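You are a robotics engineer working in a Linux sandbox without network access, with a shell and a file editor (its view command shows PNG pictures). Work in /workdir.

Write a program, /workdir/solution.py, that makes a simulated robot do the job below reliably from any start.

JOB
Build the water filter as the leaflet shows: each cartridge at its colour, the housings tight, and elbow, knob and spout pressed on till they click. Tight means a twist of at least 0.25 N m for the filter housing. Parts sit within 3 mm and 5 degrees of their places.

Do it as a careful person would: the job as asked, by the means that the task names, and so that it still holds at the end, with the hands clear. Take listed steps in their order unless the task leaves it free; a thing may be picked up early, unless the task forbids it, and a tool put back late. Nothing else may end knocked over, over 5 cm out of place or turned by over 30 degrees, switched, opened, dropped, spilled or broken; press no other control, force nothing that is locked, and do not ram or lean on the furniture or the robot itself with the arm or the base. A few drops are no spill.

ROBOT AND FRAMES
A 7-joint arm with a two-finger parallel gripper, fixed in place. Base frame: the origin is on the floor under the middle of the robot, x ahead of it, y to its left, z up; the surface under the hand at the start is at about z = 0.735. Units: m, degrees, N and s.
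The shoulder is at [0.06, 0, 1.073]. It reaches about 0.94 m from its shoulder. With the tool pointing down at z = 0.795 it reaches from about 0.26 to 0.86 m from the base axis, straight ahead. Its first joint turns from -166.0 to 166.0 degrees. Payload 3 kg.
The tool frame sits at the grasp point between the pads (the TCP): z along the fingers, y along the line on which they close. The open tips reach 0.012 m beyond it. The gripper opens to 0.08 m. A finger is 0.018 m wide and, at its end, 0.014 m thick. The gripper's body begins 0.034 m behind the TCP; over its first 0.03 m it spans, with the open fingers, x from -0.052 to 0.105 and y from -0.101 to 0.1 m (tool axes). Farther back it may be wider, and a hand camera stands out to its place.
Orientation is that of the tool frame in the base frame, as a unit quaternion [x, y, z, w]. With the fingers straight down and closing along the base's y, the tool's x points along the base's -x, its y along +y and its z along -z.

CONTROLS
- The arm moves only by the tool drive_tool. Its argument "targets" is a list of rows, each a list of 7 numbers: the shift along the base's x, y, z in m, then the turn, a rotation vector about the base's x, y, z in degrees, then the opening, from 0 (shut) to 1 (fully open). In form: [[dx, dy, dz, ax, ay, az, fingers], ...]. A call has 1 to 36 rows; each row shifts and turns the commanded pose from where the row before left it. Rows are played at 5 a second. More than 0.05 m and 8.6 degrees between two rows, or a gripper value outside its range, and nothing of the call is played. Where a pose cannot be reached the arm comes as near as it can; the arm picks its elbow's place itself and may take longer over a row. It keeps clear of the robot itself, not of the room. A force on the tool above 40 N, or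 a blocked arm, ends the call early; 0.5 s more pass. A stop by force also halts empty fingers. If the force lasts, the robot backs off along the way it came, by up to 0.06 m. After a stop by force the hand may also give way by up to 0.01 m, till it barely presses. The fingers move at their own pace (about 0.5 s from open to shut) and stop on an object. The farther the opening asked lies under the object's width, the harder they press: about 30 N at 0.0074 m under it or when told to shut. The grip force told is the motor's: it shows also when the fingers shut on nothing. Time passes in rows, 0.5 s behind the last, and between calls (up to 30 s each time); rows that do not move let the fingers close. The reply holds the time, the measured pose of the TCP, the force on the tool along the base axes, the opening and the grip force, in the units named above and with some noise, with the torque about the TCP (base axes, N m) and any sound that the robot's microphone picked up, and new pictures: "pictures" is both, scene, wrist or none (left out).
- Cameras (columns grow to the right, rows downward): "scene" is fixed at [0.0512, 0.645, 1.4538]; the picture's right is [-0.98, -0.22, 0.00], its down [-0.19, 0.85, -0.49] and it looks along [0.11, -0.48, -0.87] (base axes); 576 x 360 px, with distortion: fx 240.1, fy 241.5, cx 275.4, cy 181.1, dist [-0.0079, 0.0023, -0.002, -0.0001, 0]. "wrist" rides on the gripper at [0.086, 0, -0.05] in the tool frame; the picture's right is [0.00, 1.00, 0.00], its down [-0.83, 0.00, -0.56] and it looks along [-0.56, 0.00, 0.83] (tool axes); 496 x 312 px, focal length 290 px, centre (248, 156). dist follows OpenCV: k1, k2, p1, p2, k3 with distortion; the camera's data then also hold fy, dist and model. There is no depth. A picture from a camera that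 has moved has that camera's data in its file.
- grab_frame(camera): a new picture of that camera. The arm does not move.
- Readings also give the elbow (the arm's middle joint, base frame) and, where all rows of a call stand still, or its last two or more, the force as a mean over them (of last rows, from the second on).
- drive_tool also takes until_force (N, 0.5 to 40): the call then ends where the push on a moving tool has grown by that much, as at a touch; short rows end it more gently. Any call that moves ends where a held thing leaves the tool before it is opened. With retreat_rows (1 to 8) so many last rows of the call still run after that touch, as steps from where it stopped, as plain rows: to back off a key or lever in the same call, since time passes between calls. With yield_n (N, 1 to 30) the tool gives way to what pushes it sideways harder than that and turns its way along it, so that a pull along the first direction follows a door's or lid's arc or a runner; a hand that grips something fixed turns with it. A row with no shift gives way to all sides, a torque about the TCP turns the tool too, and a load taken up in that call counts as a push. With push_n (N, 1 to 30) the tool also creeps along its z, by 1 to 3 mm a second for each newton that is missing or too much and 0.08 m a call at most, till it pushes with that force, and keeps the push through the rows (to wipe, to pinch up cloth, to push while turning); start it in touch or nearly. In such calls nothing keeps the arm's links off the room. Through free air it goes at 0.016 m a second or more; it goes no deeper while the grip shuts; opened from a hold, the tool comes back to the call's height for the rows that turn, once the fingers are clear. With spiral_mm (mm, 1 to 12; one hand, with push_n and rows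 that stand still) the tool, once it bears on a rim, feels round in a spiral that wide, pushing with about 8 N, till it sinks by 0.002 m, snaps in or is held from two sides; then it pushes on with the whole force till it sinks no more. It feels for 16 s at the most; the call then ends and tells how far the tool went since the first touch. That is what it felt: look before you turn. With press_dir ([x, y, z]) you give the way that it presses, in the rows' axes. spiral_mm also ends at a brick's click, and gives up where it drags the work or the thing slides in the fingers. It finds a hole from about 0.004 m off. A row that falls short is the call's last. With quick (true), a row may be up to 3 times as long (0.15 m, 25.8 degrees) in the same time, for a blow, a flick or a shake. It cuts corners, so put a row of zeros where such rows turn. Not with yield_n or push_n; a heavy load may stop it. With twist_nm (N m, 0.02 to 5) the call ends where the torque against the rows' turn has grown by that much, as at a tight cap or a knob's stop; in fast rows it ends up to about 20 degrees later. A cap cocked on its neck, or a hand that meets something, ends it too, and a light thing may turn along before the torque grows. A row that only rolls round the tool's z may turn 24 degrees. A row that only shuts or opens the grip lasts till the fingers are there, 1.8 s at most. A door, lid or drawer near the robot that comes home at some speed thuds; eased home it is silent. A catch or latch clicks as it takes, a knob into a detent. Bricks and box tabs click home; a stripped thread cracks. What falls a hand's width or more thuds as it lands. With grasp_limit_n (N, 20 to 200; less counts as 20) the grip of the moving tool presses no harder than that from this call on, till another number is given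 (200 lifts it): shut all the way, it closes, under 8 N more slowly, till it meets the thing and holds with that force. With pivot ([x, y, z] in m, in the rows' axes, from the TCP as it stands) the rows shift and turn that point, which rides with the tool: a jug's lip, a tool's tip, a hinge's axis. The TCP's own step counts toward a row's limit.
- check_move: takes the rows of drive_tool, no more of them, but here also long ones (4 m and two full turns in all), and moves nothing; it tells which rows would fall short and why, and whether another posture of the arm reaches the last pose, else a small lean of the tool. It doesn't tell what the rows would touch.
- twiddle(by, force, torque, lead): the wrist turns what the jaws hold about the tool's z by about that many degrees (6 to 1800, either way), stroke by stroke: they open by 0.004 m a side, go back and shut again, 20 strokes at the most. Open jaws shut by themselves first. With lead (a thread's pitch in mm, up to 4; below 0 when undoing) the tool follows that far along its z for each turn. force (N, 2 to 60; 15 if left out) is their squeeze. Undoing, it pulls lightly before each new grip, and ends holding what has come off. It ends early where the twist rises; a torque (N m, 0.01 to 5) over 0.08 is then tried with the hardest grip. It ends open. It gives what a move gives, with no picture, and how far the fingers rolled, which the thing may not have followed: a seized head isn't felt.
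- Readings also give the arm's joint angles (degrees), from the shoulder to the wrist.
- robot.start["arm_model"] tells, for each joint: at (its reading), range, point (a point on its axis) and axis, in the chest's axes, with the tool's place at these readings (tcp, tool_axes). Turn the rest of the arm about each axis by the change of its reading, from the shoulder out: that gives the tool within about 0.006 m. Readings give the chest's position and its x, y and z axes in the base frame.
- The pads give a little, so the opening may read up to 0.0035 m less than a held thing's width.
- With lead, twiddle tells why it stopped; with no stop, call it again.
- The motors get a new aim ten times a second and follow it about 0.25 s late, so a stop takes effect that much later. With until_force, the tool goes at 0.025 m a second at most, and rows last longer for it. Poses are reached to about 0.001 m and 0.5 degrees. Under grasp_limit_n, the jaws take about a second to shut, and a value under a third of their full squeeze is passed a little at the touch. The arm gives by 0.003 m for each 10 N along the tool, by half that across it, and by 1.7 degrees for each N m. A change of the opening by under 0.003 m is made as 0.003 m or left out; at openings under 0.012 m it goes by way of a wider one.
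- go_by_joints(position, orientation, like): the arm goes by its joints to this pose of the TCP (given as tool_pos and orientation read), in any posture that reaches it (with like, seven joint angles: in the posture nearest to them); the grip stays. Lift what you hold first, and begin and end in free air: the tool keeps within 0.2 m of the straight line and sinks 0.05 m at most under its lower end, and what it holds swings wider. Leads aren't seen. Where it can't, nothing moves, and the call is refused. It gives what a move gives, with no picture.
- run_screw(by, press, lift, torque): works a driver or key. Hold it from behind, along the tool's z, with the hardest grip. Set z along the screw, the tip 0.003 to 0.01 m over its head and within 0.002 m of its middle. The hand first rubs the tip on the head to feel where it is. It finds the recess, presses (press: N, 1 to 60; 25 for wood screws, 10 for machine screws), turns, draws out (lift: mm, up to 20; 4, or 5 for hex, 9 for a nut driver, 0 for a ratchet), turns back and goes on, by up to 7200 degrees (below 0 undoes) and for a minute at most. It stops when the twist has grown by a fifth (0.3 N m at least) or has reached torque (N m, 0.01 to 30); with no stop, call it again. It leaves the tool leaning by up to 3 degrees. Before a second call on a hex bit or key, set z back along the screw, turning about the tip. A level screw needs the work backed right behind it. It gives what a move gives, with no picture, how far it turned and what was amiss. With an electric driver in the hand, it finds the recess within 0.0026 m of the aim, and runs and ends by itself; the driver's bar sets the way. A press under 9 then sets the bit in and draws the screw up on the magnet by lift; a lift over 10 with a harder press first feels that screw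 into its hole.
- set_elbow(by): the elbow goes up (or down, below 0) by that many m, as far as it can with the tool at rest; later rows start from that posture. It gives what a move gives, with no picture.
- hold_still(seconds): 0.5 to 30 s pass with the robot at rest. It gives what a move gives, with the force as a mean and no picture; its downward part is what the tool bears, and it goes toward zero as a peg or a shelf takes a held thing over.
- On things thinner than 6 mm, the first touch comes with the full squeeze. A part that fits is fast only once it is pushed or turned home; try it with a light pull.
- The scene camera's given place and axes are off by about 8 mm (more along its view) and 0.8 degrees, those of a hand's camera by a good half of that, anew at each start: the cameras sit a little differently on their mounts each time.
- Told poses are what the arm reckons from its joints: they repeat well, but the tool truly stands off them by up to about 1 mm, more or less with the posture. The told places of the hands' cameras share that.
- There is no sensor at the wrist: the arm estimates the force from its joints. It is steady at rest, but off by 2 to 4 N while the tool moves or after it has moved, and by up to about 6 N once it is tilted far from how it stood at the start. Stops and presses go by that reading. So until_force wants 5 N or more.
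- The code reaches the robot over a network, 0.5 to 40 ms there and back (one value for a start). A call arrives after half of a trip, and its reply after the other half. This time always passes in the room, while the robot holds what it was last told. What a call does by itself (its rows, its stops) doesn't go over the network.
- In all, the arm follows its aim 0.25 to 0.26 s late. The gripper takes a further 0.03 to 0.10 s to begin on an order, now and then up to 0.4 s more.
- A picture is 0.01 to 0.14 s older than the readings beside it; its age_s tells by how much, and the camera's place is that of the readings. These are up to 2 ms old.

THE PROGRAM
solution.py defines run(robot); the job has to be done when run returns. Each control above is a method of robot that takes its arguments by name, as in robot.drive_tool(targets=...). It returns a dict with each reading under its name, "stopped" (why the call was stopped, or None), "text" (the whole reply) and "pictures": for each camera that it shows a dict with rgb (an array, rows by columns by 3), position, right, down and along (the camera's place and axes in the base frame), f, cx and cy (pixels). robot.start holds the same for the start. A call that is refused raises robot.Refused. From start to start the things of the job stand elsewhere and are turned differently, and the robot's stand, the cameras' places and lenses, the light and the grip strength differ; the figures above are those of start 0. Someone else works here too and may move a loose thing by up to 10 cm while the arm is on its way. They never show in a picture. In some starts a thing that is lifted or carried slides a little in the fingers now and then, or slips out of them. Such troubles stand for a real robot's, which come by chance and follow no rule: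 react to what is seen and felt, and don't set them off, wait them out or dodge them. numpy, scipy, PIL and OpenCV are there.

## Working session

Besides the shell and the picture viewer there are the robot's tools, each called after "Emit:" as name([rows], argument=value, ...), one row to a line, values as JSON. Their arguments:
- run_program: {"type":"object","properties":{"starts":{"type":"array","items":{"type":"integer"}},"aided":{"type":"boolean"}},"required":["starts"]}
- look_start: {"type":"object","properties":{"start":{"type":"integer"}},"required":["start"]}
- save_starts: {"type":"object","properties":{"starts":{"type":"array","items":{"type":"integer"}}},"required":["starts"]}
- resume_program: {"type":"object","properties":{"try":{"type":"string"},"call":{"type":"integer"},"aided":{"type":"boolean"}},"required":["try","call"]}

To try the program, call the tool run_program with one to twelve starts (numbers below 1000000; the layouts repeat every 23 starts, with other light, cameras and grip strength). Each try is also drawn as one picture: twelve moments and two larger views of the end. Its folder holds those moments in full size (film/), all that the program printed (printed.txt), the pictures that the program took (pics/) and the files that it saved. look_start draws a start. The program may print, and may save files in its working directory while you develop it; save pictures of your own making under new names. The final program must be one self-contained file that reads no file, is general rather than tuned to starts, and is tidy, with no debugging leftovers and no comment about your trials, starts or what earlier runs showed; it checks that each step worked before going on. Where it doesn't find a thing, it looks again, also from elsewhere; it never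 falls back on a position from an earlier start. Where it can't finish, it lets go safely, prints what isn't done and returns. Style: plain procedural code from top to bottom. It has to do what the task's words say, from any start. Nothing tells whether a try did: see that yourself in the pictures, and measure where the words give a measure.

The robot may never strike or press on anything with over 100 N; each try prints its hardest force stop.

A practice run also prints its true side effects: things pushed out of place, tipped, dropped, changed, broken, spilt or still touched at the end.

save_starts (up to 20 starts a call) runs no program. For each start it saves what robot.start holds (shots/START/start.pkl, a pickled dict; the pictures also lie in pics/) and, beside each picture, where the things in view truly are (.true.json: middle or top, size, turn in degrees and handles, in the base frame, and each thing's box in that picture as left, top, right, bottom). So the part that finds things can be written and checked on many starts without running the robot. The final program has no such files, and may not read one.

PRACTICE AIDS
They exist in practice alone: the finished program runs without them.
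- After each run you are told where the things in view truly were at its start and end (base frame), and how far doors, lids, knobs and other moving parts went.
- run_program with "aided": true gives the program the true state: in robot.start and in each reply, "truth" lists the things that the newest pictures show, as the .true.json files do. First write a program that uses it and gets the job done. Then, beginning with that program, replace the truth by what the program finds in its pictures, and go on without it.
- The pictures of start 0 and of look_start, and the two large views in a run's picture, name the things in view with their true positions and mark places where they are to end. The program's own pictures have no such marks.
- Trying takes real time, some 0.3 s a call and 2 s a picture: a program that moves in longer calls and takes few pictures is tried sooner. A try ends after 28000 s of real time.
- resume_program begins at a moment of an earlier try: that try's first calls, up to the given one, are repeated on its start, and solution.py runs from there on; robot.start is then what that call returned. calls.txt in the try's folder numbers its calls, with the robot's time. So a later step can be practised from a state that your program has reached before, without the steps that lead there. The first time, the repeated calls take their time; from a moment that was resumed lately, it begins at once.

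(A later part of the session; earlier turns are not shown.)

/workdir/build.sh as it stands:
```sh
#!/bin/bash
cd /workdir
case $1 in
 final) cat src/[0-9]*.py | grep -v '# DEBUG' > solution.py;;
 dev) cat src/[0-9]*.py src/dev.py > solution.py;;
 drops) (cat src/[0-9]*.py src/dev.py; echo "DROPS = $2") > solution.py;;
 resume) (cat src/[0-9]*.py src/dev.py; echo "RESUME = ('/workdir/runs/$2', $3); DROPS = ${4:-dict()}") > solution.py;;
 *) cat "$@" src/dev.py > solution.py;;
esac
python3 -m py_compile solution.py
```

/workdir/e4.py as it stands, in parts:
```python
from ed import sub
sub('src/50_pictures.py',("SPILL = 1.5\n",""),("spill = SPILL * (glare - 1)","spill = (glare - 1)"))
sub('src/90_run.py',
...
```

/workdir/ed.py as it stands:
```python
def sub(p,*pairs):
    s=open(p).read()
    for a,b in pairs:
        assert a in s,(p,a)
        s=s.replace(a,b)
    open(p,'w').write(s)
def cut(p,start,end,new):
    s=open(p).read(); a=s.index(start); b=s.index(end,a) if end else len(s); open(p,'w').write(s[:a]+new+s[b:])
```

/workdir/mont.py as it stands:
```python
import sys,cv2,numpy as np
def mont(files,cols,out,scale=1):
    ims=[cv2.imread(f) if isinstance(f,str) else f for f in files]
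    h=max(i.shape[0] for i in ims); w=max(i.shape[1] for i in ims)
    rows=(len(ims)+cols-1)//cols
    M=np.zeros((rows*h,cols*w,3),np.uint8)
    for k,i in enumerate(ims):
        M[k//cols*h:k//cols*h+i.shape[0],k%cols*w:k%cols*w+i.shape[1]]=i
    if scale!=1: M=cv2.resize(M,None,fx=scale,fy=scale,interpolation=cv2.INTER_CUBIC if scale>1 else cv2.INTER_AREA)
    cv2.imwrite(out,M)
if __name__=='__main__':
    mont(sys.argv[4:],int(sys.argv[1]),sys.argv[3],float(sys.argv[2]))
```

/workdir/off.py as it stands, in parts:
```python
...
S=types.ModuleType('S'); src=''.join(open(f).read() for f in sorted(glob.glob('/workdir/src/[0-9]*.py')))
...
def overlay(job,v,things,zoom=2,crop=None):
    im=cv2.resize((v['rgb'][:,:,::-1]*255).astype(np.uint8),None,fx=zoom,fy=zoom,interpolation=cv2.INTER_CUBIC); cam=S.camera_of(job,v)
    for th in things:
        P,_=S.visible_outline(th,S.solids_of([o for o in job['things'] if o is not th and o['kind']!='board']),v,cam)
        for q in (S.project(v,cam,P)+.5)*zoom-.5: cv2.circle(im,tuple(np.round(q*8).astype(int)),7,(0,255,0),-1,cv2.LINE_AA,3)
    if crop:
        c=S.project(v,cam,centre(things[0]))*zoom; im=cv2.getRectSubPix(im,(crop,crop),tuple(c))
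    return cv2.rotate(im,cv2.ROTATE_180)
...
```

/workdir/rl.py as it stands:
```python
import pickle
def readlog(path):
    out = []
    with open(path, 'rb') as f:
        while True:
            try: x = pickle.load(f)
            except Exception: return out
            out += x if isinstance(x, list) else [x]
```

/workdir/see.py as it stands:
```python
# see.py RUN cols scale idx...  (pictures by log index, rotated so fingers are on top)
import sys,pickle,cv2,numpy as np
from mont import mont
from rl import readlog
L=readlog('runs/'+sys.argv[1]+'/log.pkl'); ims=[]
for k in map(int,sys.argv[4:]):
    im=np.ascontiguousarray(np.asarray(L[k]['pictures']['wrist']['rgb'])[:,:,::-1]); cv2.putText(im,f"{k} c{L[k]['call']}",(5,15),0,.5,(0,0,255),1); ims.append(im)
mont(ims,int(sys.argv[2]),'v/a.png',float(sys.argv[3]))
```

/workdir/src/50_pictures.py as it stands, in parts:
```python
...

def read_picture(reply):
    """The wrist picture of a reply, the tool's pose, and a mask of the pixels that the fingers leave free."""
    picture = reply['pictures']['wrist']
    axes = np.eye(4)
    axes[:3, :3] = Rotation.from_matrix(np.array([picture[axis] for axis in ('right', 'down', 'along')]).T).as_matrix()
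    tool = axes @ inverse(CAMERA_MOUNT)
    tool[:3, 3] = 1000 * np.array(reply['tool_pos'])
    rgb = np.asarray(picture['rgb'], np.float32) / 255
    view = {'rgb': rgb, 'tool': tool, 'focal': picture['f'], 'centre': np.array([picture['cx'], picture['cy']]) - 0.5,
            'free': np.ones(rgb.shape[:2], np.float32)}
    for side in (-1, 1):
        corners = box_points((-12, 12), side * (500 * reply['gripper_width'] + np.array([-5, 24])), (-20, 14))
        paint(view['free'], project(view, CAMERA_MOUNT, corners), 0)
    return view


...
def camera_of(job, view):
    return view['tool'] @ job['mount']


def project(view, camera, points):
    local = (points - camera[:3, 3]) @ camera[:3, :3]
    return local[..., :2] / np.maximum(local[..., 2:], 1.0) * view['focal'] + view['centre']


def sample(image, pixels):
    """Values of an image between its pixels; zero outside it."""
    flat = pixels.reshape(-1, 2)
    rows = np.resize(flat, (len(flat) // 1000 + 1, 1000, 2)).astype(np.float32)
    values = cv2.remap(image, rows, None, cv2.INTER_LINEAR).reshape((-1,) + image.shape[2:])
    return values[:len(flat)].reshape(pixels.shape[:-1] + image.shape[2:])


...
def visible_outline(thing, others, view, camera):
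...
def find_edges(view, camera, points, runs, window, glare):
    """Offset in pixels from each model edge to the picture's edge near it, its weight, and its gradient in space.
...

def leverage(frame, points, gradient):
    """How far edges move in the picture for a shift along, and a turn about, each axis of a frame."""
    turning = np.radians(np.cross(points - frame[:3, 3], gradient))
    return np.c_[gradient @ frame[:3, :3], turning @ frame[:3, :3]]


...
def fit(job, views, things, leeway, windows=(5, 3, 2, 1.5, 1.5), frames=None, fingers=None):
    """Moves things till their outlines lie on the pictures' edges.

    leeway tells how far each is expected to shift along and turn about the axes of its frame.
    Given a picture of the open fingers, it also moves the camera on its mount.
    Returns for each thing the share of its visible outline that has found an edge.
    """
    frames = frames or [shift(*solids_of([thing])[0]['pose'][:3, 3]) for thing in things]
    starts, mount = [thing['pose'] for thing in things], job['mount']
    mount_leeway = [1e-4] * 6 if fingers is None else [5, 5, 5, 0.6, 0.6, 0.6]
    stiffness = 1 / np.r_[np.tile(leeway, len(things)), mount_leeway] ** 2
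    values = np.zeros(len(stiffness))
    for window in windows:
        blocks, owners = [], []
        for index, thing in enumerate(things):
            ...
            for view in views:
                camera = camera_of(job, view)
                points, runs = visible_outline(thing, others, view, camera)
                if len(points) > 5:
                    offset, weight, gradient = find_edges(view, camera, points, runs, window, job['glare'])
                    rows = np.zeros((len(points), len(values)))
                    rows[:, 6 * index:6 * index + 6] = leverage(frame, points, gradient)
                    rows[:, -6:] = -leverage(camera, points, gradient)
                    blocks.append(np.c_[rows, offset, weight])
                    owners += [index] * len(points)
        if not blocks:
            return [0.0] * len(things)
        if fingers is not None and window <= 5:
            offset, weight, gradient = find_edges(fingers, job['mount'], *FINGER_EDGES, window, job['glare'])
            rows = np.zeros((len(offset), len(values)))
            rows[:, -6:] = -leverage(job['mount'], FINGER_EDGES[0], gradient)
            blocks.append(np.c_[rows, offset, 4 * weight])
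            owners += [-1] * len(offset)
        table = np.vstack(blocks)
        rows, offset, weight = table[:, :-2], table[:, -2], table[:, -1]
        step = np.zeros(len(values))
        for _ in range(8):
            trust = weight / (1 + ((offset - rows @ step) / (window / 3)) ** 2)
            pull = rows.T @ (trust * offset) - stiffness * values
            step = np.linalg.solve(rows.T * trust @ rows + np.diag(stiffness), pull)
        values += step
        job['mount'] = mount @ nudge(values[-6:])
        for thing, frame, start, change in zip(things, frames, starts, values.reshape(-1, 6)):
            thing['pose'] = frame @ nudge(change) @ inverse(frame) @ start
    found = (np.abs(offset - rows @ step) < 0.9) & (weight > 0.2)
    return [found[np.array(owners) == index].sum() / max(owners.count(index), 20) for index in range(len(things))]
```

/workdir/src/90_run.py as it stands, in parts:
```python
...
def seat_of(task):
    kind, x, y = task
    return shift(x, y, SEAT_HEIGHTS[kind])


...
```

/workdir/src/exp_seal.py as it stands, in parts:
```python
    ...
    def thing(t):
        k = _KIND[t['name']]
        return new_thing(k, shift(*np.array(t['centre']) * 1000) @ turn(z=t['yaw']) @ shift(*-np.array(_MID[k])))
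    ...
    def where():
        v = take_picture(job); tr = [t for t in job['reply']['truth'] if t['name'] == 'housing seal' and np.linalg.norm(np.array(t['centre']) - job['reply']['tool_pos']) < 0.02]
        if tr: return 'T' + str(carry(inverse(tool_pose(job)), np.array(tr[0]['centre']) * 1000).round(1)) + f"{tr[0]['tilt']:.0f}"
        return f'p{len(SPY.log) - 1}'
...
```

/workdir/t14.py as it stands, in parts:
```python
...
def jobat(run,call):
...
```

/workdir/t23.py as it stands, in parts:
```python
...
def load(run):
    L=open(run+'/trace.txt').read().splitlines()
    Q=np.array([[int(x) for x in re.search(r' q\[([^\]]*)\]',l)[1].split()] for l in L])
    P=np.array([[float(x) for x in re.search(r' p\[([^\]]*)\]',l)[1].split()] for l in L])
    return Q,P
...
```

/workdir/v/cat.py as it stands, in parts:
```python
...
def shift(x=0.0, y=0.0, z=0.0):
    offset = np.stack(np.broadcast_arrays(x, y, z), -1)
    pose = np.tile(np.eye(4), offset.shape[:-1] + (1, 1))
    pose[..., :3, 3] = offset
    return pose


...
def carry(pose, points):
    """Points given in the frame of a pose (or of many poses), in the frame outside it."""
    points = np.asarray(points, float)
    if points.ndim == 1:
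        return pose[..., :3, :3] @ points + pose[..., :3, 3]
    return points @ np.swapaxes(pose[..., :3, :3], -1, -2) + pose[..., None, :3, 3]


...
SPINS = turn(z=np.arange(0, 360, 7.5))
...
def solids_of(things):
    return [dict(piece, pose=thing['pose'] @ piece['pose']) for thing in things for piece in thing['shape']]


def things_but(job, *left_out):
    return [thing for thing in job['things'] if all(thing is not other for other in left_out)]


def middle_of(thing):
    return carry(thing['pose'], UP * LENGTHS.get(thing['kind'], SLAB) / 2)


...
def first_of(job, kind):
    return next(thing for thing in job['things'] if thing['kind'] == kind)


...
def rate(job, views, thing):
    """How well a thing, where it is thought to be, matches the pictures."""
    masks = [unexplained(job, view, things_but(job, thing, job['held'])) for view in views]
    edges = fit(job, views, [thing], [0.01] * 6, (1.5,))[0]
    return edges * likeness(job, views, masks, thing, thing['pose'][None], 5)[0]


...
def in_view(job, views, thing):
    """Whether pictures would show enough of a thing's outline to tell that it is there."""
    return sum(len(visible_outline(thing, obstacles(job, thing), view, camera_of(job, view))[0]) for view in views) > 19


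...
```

Emit:
run_program(starts=[218,106,64,126], aided=true)

```text
start 218: the program ran to its end; ended at 1466 s after 625 calls; force stops 0; side effects: none; picture: runs/054_start218/film.png
truly, at the start (base frame, m): filter base middle [0.701, 0.484, 0.783], turned -50.0 degrees; housing seal middle [0.479, 0.476, 0.762], turned -45.0 degrees; sediment cartridge middle [0.93, 0.151, 0.784], turned 44.0 degrees; housing seal middle [0.541, 0.414, 0.762], turned -45.0 degrees; carbon cartridge middle [0.716, 0.17, 0.796], turned -58.0 degrees; housing seal middle [0.603, 0.351, 0.762], turned -45.0 degrees; mineral cartridge middle [0.762, 0.034, 0.784], turned -75.0 degrees; filter housing middle [0.423, 0.774, 0.768], turned 135.0 degrees; filter housing middle [0.456, 0.581, 0.808], turned -45.0 degrees; filter housing middle [0.368, 0.629, 0.774], turned 135.0 degrees; spout middle [0.876, 0.273, 0.845], turned -85.0 degrees; tap knob middle [0.7, 0.247, 0.756], turned -45.0 degrees; inlet elbow middle [0.685, 0.32, 0.76], turned 141.0 degrees
truly, at the end (base frame, m): filter base middle [0.701, 0.484, 0.783], turned -50.0 degrees; housing seal middle [0.758, 0.415, 0.784], turned -39.0 degrees; sediment cartridge middle [0.643, 0.553, 0.848], turned 135.0 degrees; housing seal middle [0.643, 0.553, 0.784], turned 152.0 degrees; carbon cartridge middle [0.701, 0.484, 0.848], turned -122.0 degrees; housing seal middle [0.701, 0.484, 0.784], turned -59.0 degrees; mineral cartridge middle [0.759, 0.415, 0.848], turned -107.0 degrees; filter housing middle [0.423, 0.774, 0.769], turned 135.0 degrees; filter housing middle [0.456, 0.581, 0.808], turned -45.0 degrees; filter housing middle [0.367, 0.629, 0.774], turned 135.0 degrees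; spout middle [0.873, 0.273, 0.844], turned -86.0 degrees; tap knob middle [0.7, 0.248, 0.756], turned -45.0 degrees; inlet elbow middle [0.685, 0.32, 0.76], turned 141.0 degrees
2 dropped seal 88; not well sediment 277 True Not done: sediment, housing, housing, housing, elbow, knob, spout
cpu 166 calls 625 pictures 253 t 1465.6 MB 261 forced {}

start 106: the program ran to its end; ended at 1512 s after 630 calls; force stops 0; side effects: none; picture: runs/054_start106/film.png
truly, at the start (base frame, m): filter base middle [0.728, 0.342, 0.783], turned -45.0 degrees; housing seal middle [0.521, 0.358, 0.762], turned -45.0 degrees; sediment cartridge middle [0.956, -0.004, 0.784], turned -108.0 degrees; housing seal middle [0.583, 0.295, 0.762], turned -45.0 degrees; carbon cartridge middle [0.81, 0.098, 0.796], turned -59.0 degrees; housing seal middle [0.645, 0.233, 0.762], turned -45.0 degrees; mineral cartridge middle [0.858, -0.022, 0.796], turned -125.0 degrees; filter housing middle [0.458, 0.62, 0.769], turned 135.0 degrees; filter housing middle [0.498, 0.462, 0.808], turned -45.0 degrees; filter housing middle [0.421, 0.514, 0.773], turned 135.0 degrees; spout middle [0.919, 0.155, 0.845], turned -85.0 degrees; tap knob middle [0.742, 0.13, 0.756], turned -45.0 degrees; inlet elbow middle [0.707, 0.172, 0.763], turned -135.0 degrees; seal rest middle [0.583, 0.295, 0.753], turned -45.0 degrees; walnut pastry board middle [0.7, 0.313, 0.741], turned -45.0 degrees
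truly, at the end (base frame, m): filter base middle [0.728, 0.342, 0.783], turned -45.0 degrees; housing seal middle [0.792, 0.278, 0.784], turned -105.0 degrees; sediment cartridge middle [0.665, 0.405, 0.848], turned -164.0 degrees; housing seal middle [0.664, 0.405, 0.784], turned -61.0 degrees; carbon cartridge middle [0.728, 0.342, 0.848], turned -33.0 degrees; housing seal middle [0.728, 0.341, 0.784], turned -80.0 degrees; mineral cartridge middle [0.792, 0.278, 0.848], turned -113.0 degrees; filter housing middle [0.728, 0.342, 0.848], turned 30.0 degrees; filter housing middle [0.665, 0.405, 0.848], turned -58.0 degrees; filter housing middle [0.792, 0.278, 0.848], turned -119.0 degrees; spout middle [0.834, 0.226, 0.867], turned -45.0 degrees; tap knob middle [0.82, 0.212, 0.791], turned -78.0 degrees; inlet elbow middle [0.613, 0.457, 0.797], turned -46.0 degrees; seal rest middle [0.581, 0.297, 0.753], turned -45.0 degrees; walnut pastry board middle [0.7, 0.313, 0.741], turned -45.0 degrees
1 spiral knob 595 [0.93 0.91 0.3 ] The water filter is built.
cpu 190 calls 630 pictures 161 t 1512.4 MB 373 forced {}

start 64: the program ran to its end; ended at 2108 s after 879 calls; force stops 0; side effects: none; picture: runs/054_start64/film.png
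truly, at the start (base frame, m): filter base middle [0.629, 0.465, 0.783], turned 121.0 degrees; housing seal middle [0.408, 0.476, 0.762], turned -45.0 degrees; sediment cartridge middle [0.784, 0.159, 0.796], turned 12.0 degrees; housing seal middle [0.47, 0.414, 0.762], turned -45.0 degrees; carbon cartridge middle [0.611, 0.141, 0.784], turned -61.0 degrees; housing seal middle [0.533, 0.351, 0.762], turned -45.0 degrees; mineral cartridge middle [0.716, 0.035, 0.784], turned 93.0 degrees; filter housing middle [0.3, 0.734, 0.762], turned -115.0 degrees; filter housing middle [0.385, 0.58, 0.808], turned -45.0 degrees; filter housing middle [0.297, 0.539, 0.774], turned 15.0 degrees; spout middle [0.806, 0.272, 0.845], turned -85.0 degrees; tap knob middle [0.629, 0.247, 0.756], turned -45.0 degrees; inlet elbow middle [0.603, 0.301, 0.76], turned 50.0 degrees; seal rest middle [0.47, 0.414, 0.753], turned -45.0 degrees; walnut pastry board middle [0.587, 0.431, 0.741], turned -45.0 degrees
truly, at the end (base frame, m): filter base middle [0.63, 0.466, 0.783], turned 120.0 degrees; housing seal middle [0.585, 0.544, 0.784], turned -70.0 degrees; sediment cartridge middle [0.675, 0.388, 0.848], turned -3.0 degrees; housing seal middle [0.631, 0.466, 0.784], turned -32.0 degrees; carbon cartridge middle [0.63, 0.465, 0.848], turned 10.0 degrees; housing seal middle [0.676, 0.389, 0.784], turned -81.0 degrees; mineral cartridge middle [0.584, 0.543, 0.848], turned 138.0 degrees; filter housing middle [0.584, 0.543, 0.848], turned -44.0 degrees; filter housing middle [0.676, 0.388, 0.848], turned -86.0 degrees; filter housing middle [0.63, 0.466, 0.848], turned -66.0 degrees; spout middle [0.557, 0.605, 0.867], turned 121.0 degrees; tap knob middle [0.574, 0.615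, 0.791], turned -176.0 degrees; inlet elbow middle [0.712, 0.325, 0.797], turned 121.0 degrees; seal rest middle [0.47, 0.415, 0.753], turned -45.0 degrees; walnut pastry board middle [0.587, 0.431, 0.741], turned -45.0 degrees
10 line_up: not got there housing 356; insert failed 356; dropped housing 356; dropped housing 502; pick_up: not lifted housing 539 stopped in row 4; dropped housing 539; dropped elbow 699; line_up: not got there elbow 751; insert failed 751; dropped elbow 751 The water filter is built.
cpu 276 calls 879 pictures 241 t 2108.3 MB 374 forced {}

start 126: the program ran to its end; ended at 1562 s after 665 calls; force stops 0; side effects: none; picture: runs/054_start126/film.png
truly, at the start (base frame, m): filter base middle [0.702, 0.484, 0.783], turned -50.0 degrees; housing seal middle [0.479, 0.476, 0.762], turned -45.0 degrees; sediment cartridge middle [0.93, 0.15, 0.784], turned 44.0 degrees; housing seal middle [0.541, 0.414, 0.762], turned -45.0 degrees; carbon cartridge middle [0.716, 0.17, 0.796], turned -58.0 degrees; housing seal middle [0.603, 0.351, 0.762], turned -45.0 degrees; mineral cartridge middle [0.762, 0.034, 0.784], turned -75.0 degrees; filter housing middle [0.423, 0.774, 0.768], turned 135.0 degrees; filter housing middle [0.456, 0.58, 0.808], turned -45.0 degrees; filter housing middle [0.368, 0.629, 0.774], turned 135.0 degrees; spout middle [0.876, 0.272, 0.845], turned -85.0 degrees; tap knob middle [0.7, 0.247, 0.756], turned -45.0 degrees; inlet elbow middle [0.685, 0.32, 0.76], turned 141.0 degrees
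truly, at the end (base frame, m): filter base middle [0.703, 0.484, 0.783], turned -50.0 degrees; housing seal middle [0.761, 0.415, 0.784], turned 140.0 degrees; sediment cartridge middle [0.645, 0.553, 0.848], turned 117.0 degrees; carbon cartridge middle [0.703, 0.483, 0.848], turned -120.0 degrees; mineral cartridge middle [0.76, 0.415, 0.848], turned -109.0 degrees; filter housing middle [0.76, 0.415, 0.848], turned 61.0 degrees; filter housing middle [0.645, 0.553, 0.848], turned -137.0 degrees; filter housing middle [0.703, 0.484, 0.848], turned 178.0 degrees; spout middle [0.797, 0.359, 0.867], turned -50.0 degrees; tap knob middle [0.782, 0.346, 0.791], turned -100.0 degrees; inlet elbow middle [0.598, 0.609, 0.797], turned -49.0 degrees
1 spiral elbow 579 [0.18 0.45 1.87] The water filter is built.
cpu 174 calls 665 pictures 167 t 1562.2 MB 372 forced {}
```

```bash
cd /workdir && cp final_v3.py solution.py; grep -n "sediment" runs/054_start218/out.txt | head -3; awk '/sediment.*direct|sediment.*stop/{f=1} f' runs/054_start218/out.txt | cut -c1-150 | head -60
```

```text
93:   likeliest sediment 60 [0.37, 0.45] at [929. 151. 784.] moved [ 0.58 -0.41  0.11]
94:[258 p85] ('sediment', -90.0, 0) at [929. 151. 784.] up1.00 err [-0.69  0.18  0.61] yaw -51.3 tilt 0/0 w33 cost 2.9 tilt -30 h 82 yaw 0 direct
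103:!! not well sediment 277 True
[258 p85] ('sediment', -90.0, 0) at [929. 151. 784.] up1.00 err [-0.69  0.18  0.61] yaw -51.3 tilt 0/0 w33 cost 2.9 tilt -30 h 82 yaw 0 direct
   still_there 0.67 0.29 [ 0.36  0.   -0.  ]
   gripped 33.2 40.8
   lower 34.3 [-0.74  0.32] [0.1, -1.1, 3.2] 
   measure_grip [0.27 0.31] gain 0.03 [-0.68  0.28  0.49] [-0.14 -0.26  0.08] ERR [ 0.1 -2.8  0.4] tilt 1/1
   base_seen 0.99 [0.24 0.11 0.09] [0.   0.   0.14]
   lower 1.2 [ 0.53 -1.43] [0.3, -1.1, 1.3] stopped in row 21: the force on the tool changed by as much as was asked; the commanded pose now lies on t
   base_seen 0.94 [-0.28 -0.21  0.03] [ 0.   -0.    0.02]
   inspect [0.29 0.28 0.22] 0.03 [ 0.32 -0.2   0.96] [ 0.13 -0.46  0.  ]
!! not well sediment 277 True
   likeliest base 60 [0.51, 0.51] at [701. 485. 764.] moved [0.16 0.26 0.  ]
   likeliest sediment 60 [0.03, 0.04] at [643. 553. 849.] moved [0.2  0.16 0.02]
   likeliest sediment 220 [0.02, 0.03] at [643. 553. 849.] moved [0.21 0.33 0.2 ]
   likeliest sediment 60 [0.04, 0.04] at [643. 553. 849.] moved [ 0.05 -0.25 -0.29]
   likeliest sediment 450 [0.02] at [468. 143. 784.] moved [-174.42 -410.18  -65.2 ]
   likeliest sediment 60 [0.0, 0.0] at [470. 143. 784.] moved [ 1.29 -0.1  -0.07]
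   likeliest sediment 700 [0.1] at [537.  -5. 749.] moved [  68.66 -147.81  -34.83]
   likeliest sediment 60 [0.01, 0.0] at [555. -57. 784.] moved [ 17.62 -52.19  34.97]
   likeliest sediment 60 [0.03, 0.1] at [643. 553. 849.] moved [-0.07  0.   -0.03]
   likeliest sediment 60 [0.04, 0.03] at [606. 532. 830.] moved [-36.53 -21.11 -19.05]
   likeliest sediment 220 [0.04, 0.03] at [711. 540. 830.] moved [ 68.05 -12.43 -18.97]
   likeliest sediment 60 [0.02, 0.01] at [750. 497. 830.] moved [ 39.45 -43.67  -0.03]
   likeliest sediment 450 [0.02] at [480. 126. 784.] moved [-230.54 -414.05  -45.99]
   likeliest sediment 60 [0.01, 0.0] at [419. 167. 784.] moved [-61.03  40.29   0.11]
   likeliest sediment 700 [0.11] at [516.  17. 751.] moved [  36.03 -109.66  -33.23]
   likeliest sediment 60 [0.01, 0.0] at [543. -35. 784.] moved [ 27.33 -51.29  33.29]
   likeliest sediment 60 [0.02, 0.02] at [629. 588. 830.] moved [23.51 56.42  0.05]
   likeliest sediment 60 [0.03, 0.03] at [602. 530. 830.] moved [-40.9  -22.42 -19.23]
   likeliest sediment 220 [0.02, 0.03] at [643. 553. 849.] moved [ 0.43  0.27 -0.01]
   likeliest sediment 60 [0.05, 0.04] at [607. 528. 830.] moved [-36.08 -25.5  -19.06]
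   likeliest sediment 450 [0.06] at [486. 131. 754.] moved [-156.87 -421.65  -94.25]
   likeliest sediment 60 [0.01, 0.0] at [478. 113. 783.] moved [ -7.86 -18.81  28.85]
   likeliest sediment 700 [0.08] at [ 89. 743. 752.] moved [-397.47  611.59   -1.99]
   likeliest sediment 60 [0.04, 0.0] at [110. 803. 784.] moved [21.8  59.99 31.42]
   likeliest sediment 60 [0.02, 0.02] at [613. 527. 829.] moved [ 6.51 -0.68 -0.26]
   likeliest sediment 60 [0.04, 0.03] at [606. 531. 830.] moved [-36.77 -21.32 -19.01]
   likeliest sediment 220 [0.02, 0.03] at [643. 553. 849.] moved [0.34 0.35 0.13]
   likeliest sediment 60 [0.05, 0.04] at [607. 529. 830.] moved [-35.81 -24.28 -18.99]
   likeliest sediment 450 [0.02] at [482. 136. 784.] moved [-160.46 -417.15  -65.11]
   likeliest sediment 60 [0.01, 0.0] at [438. 190. 784.] moved [-44.06  53.51   0.03]
   likeliest sediment 700 [0.09] at [ 77. 753. 745.] moved [-405.61  616.6   -38.96]
   likeliest sediment 60 [0.05, 0.0] at [ 76. 787. 784.] moved [-0.9  34.69 39.04]
   likeliest sediment 60 [0.02, -0.0] at [ 79. 845. 784.] moved [ 3.66 58.   -0.2 ]
Not done: sediment, housing, housing, housing, elbow, knob, spout
```

```bash
cd /workdir && python see.py 054_start218 4 0.7 85 86 87 88 89 93 94 95; grep -h -B0 "inspect" runs/054_start106/out.txt runs/054_start64/out.txt runs/054_start126/out.txt | awk '{ if (NF<16) print }' | cut -c1-60 | head -30; python - <<'EOF'
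import glob,re,numpy as np
R=[]
for f in glob.glob('runs/0*/out.txt'):
    if f[5:8]<'034': continue
    k=None
    for l in open(f):
        m=re.match(r"\[\d+ p\d+\] \('(\w+)'",l)
        if m: k=m.group(1)
        m=re.match(r"   inspect \[([^\]]*)\] (\S+)",l)
        if m and k=='sediment': R.append((max(map(float,m.group(1).split())),float(m.group(2)),f[5:-8]))
R.sort(); print(len(R)); print(R[:10]); print(sorted(R,key=lambda r:r[1])[:10])
EOF
```

```text
--
--
--
   inspect [0.88 0.89 0.66] 0.3 [-0.04  0.13 -0.86] [-0.09 -
--
   inspect [0.91 0.63 0.56] 0.37 [-0.12 -0.12 -0.33] [-0.02 
--
   inspect [0.66 0.66 0.46] 0.1 [ 0.18 -0.23 -0.17] [-0.29  
--
   inspect [0.9 0.9 0.9] 0.23 [0.14 0.25 0.61] [0.09 0.25 0.
--
   inspect [0.9  0.88 0.87] 0.27 [-0.1   0.47  0.35] [ 0.   
--
   inspect [0.86 0.85 0.86] 0.21 [0.   0.08 1.  ] [ 0.    0.
--
   inspect [0.76 0.78 0.4 ] 0.14 [-0.24  0.05 -0.56] [ 0.12 
--
   inspect [0.91 0.91 0.35] 0.35 [-0.17 -0.01 -0.92] [-0.08 
--
   inspect [0.73 0.75 0.6 ] 0.17 [-0.46  0.26 -0.64] [ 0.19 
--
--
--
--
   inspect [0.51 0.51 0.41] 0.09 [-0.39 -0.27  0.51] [ 0.18 
--
   inspect [0.94 0.94 0.7 ] 0.31 [ 0.39 -0.62  0.01] [ 0.08 
--
   inspect [0.96 0.96 0.65] 0.35 [0.03 0.23 0.29] [0.1  0.01
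--
73
[(0.29, 0.03, '054_start218'), (0.51, 0.09, '054_start64'), (0.52, 0.09, '039_start64'), (0.66, 0.1, '054_start106'), (0.73, 0.13, '041_start120'), (0.79, 0.12, '039_start66'), (0.8, 0.14, '035_start28'), (0.8, 0.15, '046_start124'), (0.81, 0.11, '038_start57'), (0.81, 0.12, '038_start59')]
[(0.29, 0.03, '054_start218'), (0.91, 0.05, '034_start7'), (0.9, 0.06, '038_start53'), (0.93, 0.07, '041_start122'), (0.82, 0.08, '054_start126'), (0.84, 0.08, '046_start126'), (0.51, 0.09, '054_start64'), (0.52, 0.09, '039_start64'), (0.66, 0.1, '054_start106'), (0.83, 0.1, '034_start22')]
```

View /workdir/v/a.png

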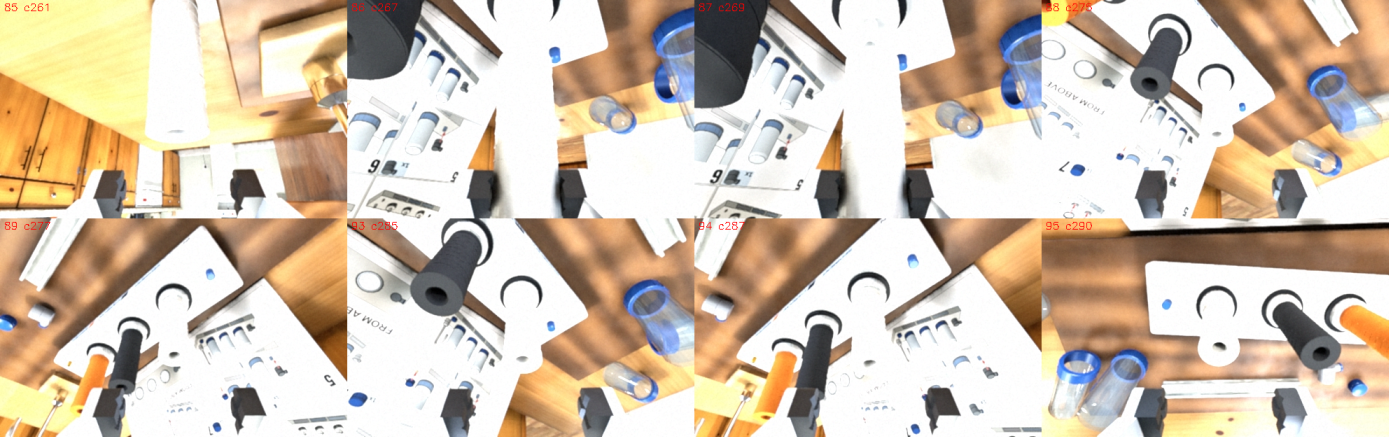

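```bash
cd /workdir && cp -r src src_bak16 && cat > e5.py <<'EOF'
from ed import sub
sub('src/50_pictures.py',
('''def leverage(frame''','''def burnt_out(view, pixels):
    """Which of the pixels lie amid pure white."""
    return sample(view['rgb'], pixels[:, None] + 2.5 * SPINS[::8, :2, 0]).min((1, 2)) > 0.94


def leverage(frame'''),
('''                    blocks.append(np.c_[rows, offset, weight])
                    owners += [index] * len(points)
''','''                    blank = burnt_out(view, project(view, camera, points)) & (thing['kind'] == 'sediment')
                    blocks.append(np.c_[rows, offset, weight, np.where(blank, BLANK, 1)])
                    owners += [index] * len(points)
'''),
("np.c_[rows, offset, 4 * weight])","np.c_[rows, offset, 4 * weight, 0 * weight])"),
("rows, offset, weight = table[:, :-2], table[:, -2], table[:, -1]","rows, (offset, weight, due) = table[:, :-3], table[:, -3:].T"),
('''    return [found[np.array(owners) == index].sum() / max(owners.count(index), 20) for index in range(len(things))]''',
'''    return [found[own].sum() / max(due[own].sum(), 20) for own in np.arange(len(things))[:, None] == owners]'''),
("    Returns for each thing the share of its visible outline that has found an edge.\n","    Returns for each thing the share of its visible outline that has found an edge; white on white counts for little.\n"),
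("\n\ndef read_picture","\nBLANK = 0.2\n\n\ndef read_picture"))
EOF
PYTHONPATH=. python e5.py; cat > t57.py <<'EOF'
from t14 import *
import re
for run in ('054_start218','054_start64','054_start106','046_start124'):
    txt=open(f'runs/{run}/out.txt').read()
    plans=[(int(m.group(1)),int(m.group(2)),m.group(3)) for m in re.finditer(r"^\[(\d+) p(\d+)\] \('(\w+)'",txt,re.M)]
    k=max(i for i,p in enumerate(plans) if p[2]=='sediment'); call,pic,_=plans[k]
    job=jobat(run,call); job.setdefault('glare',1.1); V=load('runs/'+run)
    part=S.first_of(job,'sediment'); seat=S.seat_of(('sediment',-90,0))
    after=[i for i in range(pic+3,pic+9) if S.in_view(job,[V[i]],dict(part,pose=job['base']['pose']@seat)) and V[i]['log']['width']>.036][:2]
    # views of the empty seat
    empty=[i for i in range(12,pic) if V[i]['log']['width']>.02 and np.linalg.norm(S.project(V[i],S.camera_of(job,V[i]),S.carry(job['base']['pose']@seat,(0,0,40)))-V[i]['centre'])<90 and np.linalg.norm(V[i]['tool'][:3,3]-(job['base']['pose']@seat)[:3,3])<280]
    for b in (1,.3,.2,.1):
        S.BLANK=b; out=[]
        for idx in [after]+[empty[j:j+2] for j in range(0,len(empty)-1,2)][:6]:
            vs=[V[i] for i in idx]; place=job['base']['pose']@seat; others=dict(job,things=S.things_but(job,part))
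            opts=[dict(part,pose=place@s) for s in S.shift(z=[0,6,12])]
            sc=[S.fit(others,vs,[o],[0.7,0.7,3,1.5,1.5,4],(6,4,3,2,1.5),[place])[0] for o in opts]
            o=opts[int(np.argmax(sc))]; out.append(f"{max(sc):.2f}/{S.rate(others,vs,o):.2f}")
        print(run,after,b,out)
EOF
python t57.py
```

```text
054_start218 [88, 89] 1 ['0.28/0.03', '0.21/0.01', '0.20/0.01', '0.10/0.00']
054_start218 [88, 89] 0.3 ['0.50/0.05', '0.31/0.01', '0.31/0.02', '0.21/0.01']
054_start218 [88, 89] 0.2 ['0.56/0.06', '0.33/0.01', '0.34/0.02', '0.25/0.01']
054_start218 [88, 89] 0.1 ['0.64/0.07', '0.36/0.02', '0.38/0.02', '0.30/0.01']
054_start64 [63, 64] 1 ['0.52/0.09', '0.23/0.01', '0.30/0.02', '0.21/0.01']
054_start64 [63, 64] 0.3 ['0.69/0.12', '0.32/0.01', '0.37/0.02', '0.27/0.01']
054_start64 [63, 64] 0.2 ['0.72/0.12', '0.34/0.01', '0.38/0.01', '0.28/0.01']
054_start64 [63, 64] 0.1 ['0.76/0.13', '0.36/0.01', '0.39/0.01', '0.29/0.01']
054_start106 [86, 87] 1 ['0.67/0.10', '0.26/0.01', '0.18/0.01', '0.23/0.01', '0.21/0.01']
054_start106 [86, 87] 0.3 ['0.79/0.12', '0.31/0.01', '0.26/0.01', '0.30/0.01', '0.25/0.01']
054_start106 [86, 87] 0.2 ['0.81/0.12', '0.32/0.01', '0.27/0.01', '0.32/0.01', '0.26/0.01']
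054_start106 [86, 87] 0.1 ['0.83/0.13', '0.33/0.01', '0.29/0.01', '0.33/0.01', '0.27/0.01']
046_start124 [97, 98] 1 ['0.82/0.16', '0.21/0.01', '0.23/0.01', '0.25/0.01']
046_start124 [97, 98] 0.3 ['0.88/0.17', '0.24/0.01', '0.24/0.01', '0.27/0.01']
046_start124 [97, 98] 0.2 ['0.88/0.17', '0.24/0.01', '0.24/0.01', '0.27/0.01']
046_start124 [97, 98] 0.1 ['0.89/0.17', '0.25/0.01', '0.24/0.01', '0.27/0.01']
```

```bash
cd /workdir && python - <<'EOF'
p='src/50_pictures.py'; s=open(p).read(); s=s.replace("\nBLANK = 0.2\n","\n").replace("np.where(blank, BLANK, 1)","np.where(blank, 0.1, 1)").replace("\n\n\n\ndef read_picture","\n\n\ndef read_picture"); open(p,'w').write(s)
EOF
./build.sh final; python lint.py; diff final_v3.py solution.py | grep -c '^[<>]'; ./build.sh resume 054_start218 258
```

```text
unused top ['run']
run unused set() undefined {'trouble'} shadows set()
[]
72
```

Emit:
resume_program(try="054_start218", call=258, aided=true)

```text
start 218: the program ran to its end; ended at 2117 s after 642 calls; force stops 0; side effects: none; picture: runs/055_start218/film.png
truly, at the start (base frame, m): filter base middle [0.701, 0.484, 0.783], turned -50.0 degrees; housing seal middle [0.479, 0.476, 0.762], turned -45.0 degrees; sediment cartridge middle [0.93, 0.151, 0.784], turned 44.0 degrees; housing seal middle [0.541, 0.414, 0.762], turned -45.0 degrees; carbon cartridge middle [0.716, 0.17, 0.796], turned -58.0 degrees; housing seal middle [0.603, 0.351, 0.762], turned -45.0 degrees; mineral cartridge middle [0.762, 0.034, 0.784], turned -75.0 degrees; filter housing middle [0.423, 0.774, 0.768], turned 135.0 degrees; filter housing middle [0.456, 0.581, 0.808], turned -45.0 degrees; filter housing middle [0.368, 0.629, 0.774], turned 135.0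 degrees; spout middle [0.876, 0.273, 0.845], turned -85.0 degrees; tap knob middle [0.7, 0.247, 0.756], turned -45.0 degrees; inlet elbow middle [0.685, 0.32, 0.76], turned 141.0 degrees
truly, at the end (base frame, m): filter base middle [0.701, 0.484, 0.783], turned -50.0 degrees; sediment cartridge middle [0.643, 0.553, 0.848], turned 121.0 degrees; carbon cartridge middle [0.701, 0.484, 0.848], turned -123.0 degrees; mineral cartridge middle [0.758, 0.414, 0.848], turned -107.0 degrees; filter housing middle [0.758, 0.415, 0.848], turned 158.0 degrees; filter housing middle [0.643, 0.553, 0.848], turned -139.0 degrees; filter housing middle [0.701, 0.484, 0.848], turned 177.0 degrees; spout middle [0.795, 0.359, 0.867], turned -51.0 degrees; tap knob middle [0.78, 0.346, 0.791], turned -103.0 degrees; inlet elbow middle [0.597, 0.609, 0.797], turned -49.0 degrees; spout stand middle [0.914, 0.267, 0.762], turned -46.0 degrees; walnut pastry board middle [0.658, 0.432, 0.741], turned -45.0 degrees
1 not well housing 448 True The water filter is built.
cpu 166 calls 900 pictures 193 t 2116.9 MB 371 forced {}
```

```bash
cd /workdir && cp final_v3.py solution.py; grep -n "inspect\|likeliest\|stub\|measure_grip\|!!" runs/055_start218/out.txt | cut -c1-130
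```

```text
1:   likeliest sediment 60 [0.41, 0.53] at [930. 151. 784.] moved [ 0.41  0.18 -0.38]
6:   measure_grip [0.78 0.78] gain -0.0 [ 0.03 -0.08  0.25] [ 0.05  0.07 -0.03] ERR [-1.   0.5  0.4] tilt 0/0
10:   inspect [0.68 0.69 0.5 ] 0.07 [0.22 0.3  0.8 ] [ 0.06 -0.22 -0.  ]
11:   likeliest housing 60 [0.42, 0.57] at [455. 581. 808.] moved [ 0.62 -0.32  0.19]
16:   measure_grip [0.76 0.74] gain 0.01 [-0.6  -0.01  0.07] [ 0.05 -0.29 -0.01] ERR [0.  0.8 0.3] tilt 0/0
20:   measure_grip [0.73 0.77] gain 0.04 [-0.15 -0.09 -0.02] [ 0.04  0.12 -0.01] ERR [-0.5  0.7 -0.1] tilt 0/0
33:   inspect [0.63 0.63 0.55] 0.14 [ 0.03 -0.35  0.4 ] [-1.1   0.22  0.  ]
34:   likeliest housing 60 [0.39, 0.44] at [366. 630. 775.] moved [0.07 0.82 0.71]
39:   measure_grip [0.75 0.8 ] gain 0.1 [-0.59  0.18  2.6 ] [-0.09  0.27  0.12] ERR [-1.4  1.  -0.3] tilt 0/1
42:   likeliest housing 60 [0.3, 0.43] at [249. 475. 796.] moved [-0.17 -0.08  0.19]
47:   measure_grip [0.73 0.73] gain 0.03 [-0.43  0.24  0.49] [-0.09  0.07  0.02] ERR [-0.3  0.9 -0.6] tilt 0/0
51:   measure_grip [0.61 0.66] gain 0.04 [-0.4   0.06 -0.14] [-0.01 -0.01  0.  ] ERR [ 0.4  1.5 -0.3] tilt 0/0
64:   inspect [0.48 0.49 0.48] 0.08 [-0.41  0.13 -0.37] [ 0.64  1.03 -0.01]
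65:!! not well housing 448 True
66:   likeliest base 60 [0.21, 0.21] at [700. 485. 764.] moved [-0.22  0.24  0.  ]
67:   likeliest housing 60 [0.09, 0.16] at [701. 484. 847.] moved [-0.02 -0.25  0.01]
68:   likeliest housing 220 [0.14, 0.16] at [700. 485. 847.] moved [-0.84  0.72 -0.02]
69:   likeliest housing 60 [0.08, 0.18] at [701. 484. 847.] moved [ 0.92 -0.68  0.02]
70:   likeliest housing 450 [0.03] at [669. 479. 841.] moved [-30.71  -5.41  -5.68]
71:   likeliest housing 60 [0.15, 0.02] at [700. 485. 841.] moved [30.76  5.27  0.03]
72:   likeliest housing 700 [0.14] at [176. 960. 763.] moved [-493.56  481.12  -78.8 ]
73:   likeliest housing 60 [0.05, 0.04] at [155. 935. 796.] moved [-20.29 -25.28  32.91]
74:   likeliest housing 60 [0.18, 0.18] at [700. 484. 841.] moved [-1.03  0.42 -5.68]
77:   likeliest base 60 [0.3, 0.3] at [700. 484. 764.] moved [ 0.08 -0.3   0.  ]
78:   likeliest housing 60 [0.14, 0.15] at [700. 484. 841.] moved [ 0.3  -0.24 -0.04]
79:   likeliest housing 220 [0.17, 0.16] at [700. 485. 842.] moved [0.7  0.14 0.08]
80:   likeliest housing 60 [0.02, 0.16] at [700. 485. 842.] moved [-0.89  0.18  0.07]
81:   likeliest housing 450 [0.04] at [726. 496. 841.] moved [25.86 11.64 -0.05]
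82:   likeliest housing 60 [0.15, 0.01] at [700. 484. 842.] moved [-26.82 -11.75   0.07]
83:   likeliest housing 700 [0.08] at [692. 450. 828.] moved [-34.49 -46.06 -13.49]
84:   likeliest housing 60 [0.2, 0.06] at [700. 484. 842.] moved [ 7.7  34.12 13.57]
85:   likeliest housing 60 [0.16, 0.17] at [700. 484. 842.] moved [ 0.01  0.04 -0.03]
86:   likeliest housing 60 [0.43, 0.54] at [422. 774. 769.] moved [ 0.16 -1.48  2.43]
91:   measure_grip [0.76 0.68] gain 0.04 [-0.7  -0.05  0.9 ] [ 0.01 -0.54 -0.04] ERR [-0.2  0.4  1.5] tilt 1/1
94:   likeliest housing 60 [0.3, 0.4] at [249. 476. 797.] moved [-0.67 -0.07 -0.  ]
99:   measure_grip [0.76 0.76] gain 0.02 [0.23 0.34 0.4 ] [-0.17  0.25  0.04] ERR [0.2 0.5 0.4] tilt 0/0
103:   measure_grip [0.6  0.67] gain 0.04 [ 0.09  0.04 -0.14] [-0.09  0.25  0.03] ERR [0.9 1.1 0.9] tilt 0/0
116:   inspect [0.63 0.62 0.67] 0.09 [-0.38 -0.31  1.57] [-0.21 -0.47 -0.01]
117:   likeliest elbow 60 [0.45, 0.53] at [680. 324. 760.] moved [ 0.52  0.37 -0.08]
122:   measure_grip [0.65 0.64] gain 0.01 [-0.06  0.24  0.17] [-0.02 -0.13  0.08] ERR [-0.3  0.6 -0.2] tilt 106/104
125:   likeliest elbow 60 [0.42, 0.54] at [567. 116. 749.] moved [ 0.23  0.46 -3.34]
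130:   measure_grip [0.84 0.68] gain 0.04 [-0.16 -0.17 -0.14] [0.03 0.43 0.03] ERR [-0.8  0.3 -0.1] tilt 16/13
133:   likeliest elbow 60 [0.35, 0.09] at [562. 122. 751.] moved [-4.6   5.68 -2.34]
138:   measure_grip [0.94 0.97] gain 0.02 [ 0.03 -0.11 -0.21] [ 0.03 -0.01 -0.02] ERR [-0.4  0.2 -0.2] tilt 0/0
140:   stub 0.94 [ 0.44  0.41 -0.  ]
145:   inspect [0.61 0.61 0.34] 0.15 [-0.39 -0.13  0.66] [ 0.76  0.44 -0.06]
146:   likeliest spout 60 [0.18, 0.16, 0.19] at [900. 278. 846.] moved [-6.28  2.3   1.36]
151:   likeliest spout 60 [0.03, 0.13, 0.16] at [906. 273. 845.] moved [ 4.48  3.04 -1.78]
153:   likeliest knob 60 [0.3, 0.45] at [699. 248. 756.] moved [ 0.44  0.01 -0.11]
157:   likeliest base 60 [0.16, 0.16] at [700. 485. 764.] moved [-0.15  0.04  0.  ]
158:   likeliest knob 60 [0.17, 0.0] at [634. 290. 760.] moved [-65.06  41.74   4.1 ]
160:   likeliest knob 220 [0.39, 0.0] at [627. 288. 757.] moved [-72.02  40.1    0.2 ]
162:   likeliest knob 60 [0.32, 0.47] at [628. 288. 757.] moved [ 0.57 -0.02  0.08]
168:   measure_grip [0.93 0.93] gain 0.03 [-0.08 -0.01 -0.13] [-0.   -0.23  0.  ] ERR [ 0.2  0.7 -0.7] tilt 0/0
170:   stub 0.75 [ 0.06 -0.2  -0.  ]
175:   inspect [0.85 0.87 0.38] 0.31 [-0.25  0.01 -0.38] [0.03 0.3  0.01]
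176:   likeliest spout 60 [0.11, 0.12, 0.18] at [903. 268. 845.] moved [-2.46 -4.28  0.15]
181:   measure_grip [0.69 0.63] gain 0.22 [-0.87 -9.23  0.16] [ 3.09 -0.17 -1.01] ERR [-1.2 -0.6 -2.5] tilt 3/4
183:   stub 0.09 [0.16 0.12 0.  ]
188:   inspect [0.6  0.46 0.49] 0.18 [-0.09  0.09 -2.98] [-0.34  0.62  0.97]
```

```bash
cd /workdir && cat > t58.py <<'EOF'
from t14 import *
import re
run='055_start218'; V=load('runs/'+run)
calls=sorted(int(re.findall(r'job(\d+)',f)[0]) for f in glob.glob(f'runs/{run}/job*.pkl'))
call=max(c for c in calls if c<448); job=jobat(run,call)
idx=[i for i,v in enumerate(V) if 443<v['log']['call']<=448]; print(call,idx)
part=min((t for t in job['things'] if t['kind']=='housing'),key=lambda t:np.linalg.norm(S.middle_of(t)-[249,475,796]))
place=job['base']['pose']@S.seat_of(('housing',0,0)); others=dict(job,things=S.things_but(job,part)); vs=[V[i] for i in idx]
o=dict(part,pose=place); print(S.fit(others,vs,[o],[0.7,0.7,3,1.5,1.5,4],(6,4,3,2,1.5),[place]))
for v in vs:
    cam=S.camera_of(job,v); P,R=S.visible_outline(o,S.solids_of([t for t in others['things'] if t['kind']!='board']),v,cam)
    off,w,_=S.find_edges(v,cam,P,R,1.5,job['glare']); print(len(P),'blank',S.burnt_out(v,S.project(v,cam,P)).sum(),'weak',(w<=.2).sum(),'off',((w>.2)&(np.abs(off)>=.9)).sum())
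mont([overlay(others,v,[o],2) for v in vs],2,'v/a.png',.7)
EOF
python t58.py
```

```text
383 [32, 33]
[np.float64(0.5026455026455027)]
94 blank 6 weak 23 off 18
96 blank 21 weak 28 off 25
```

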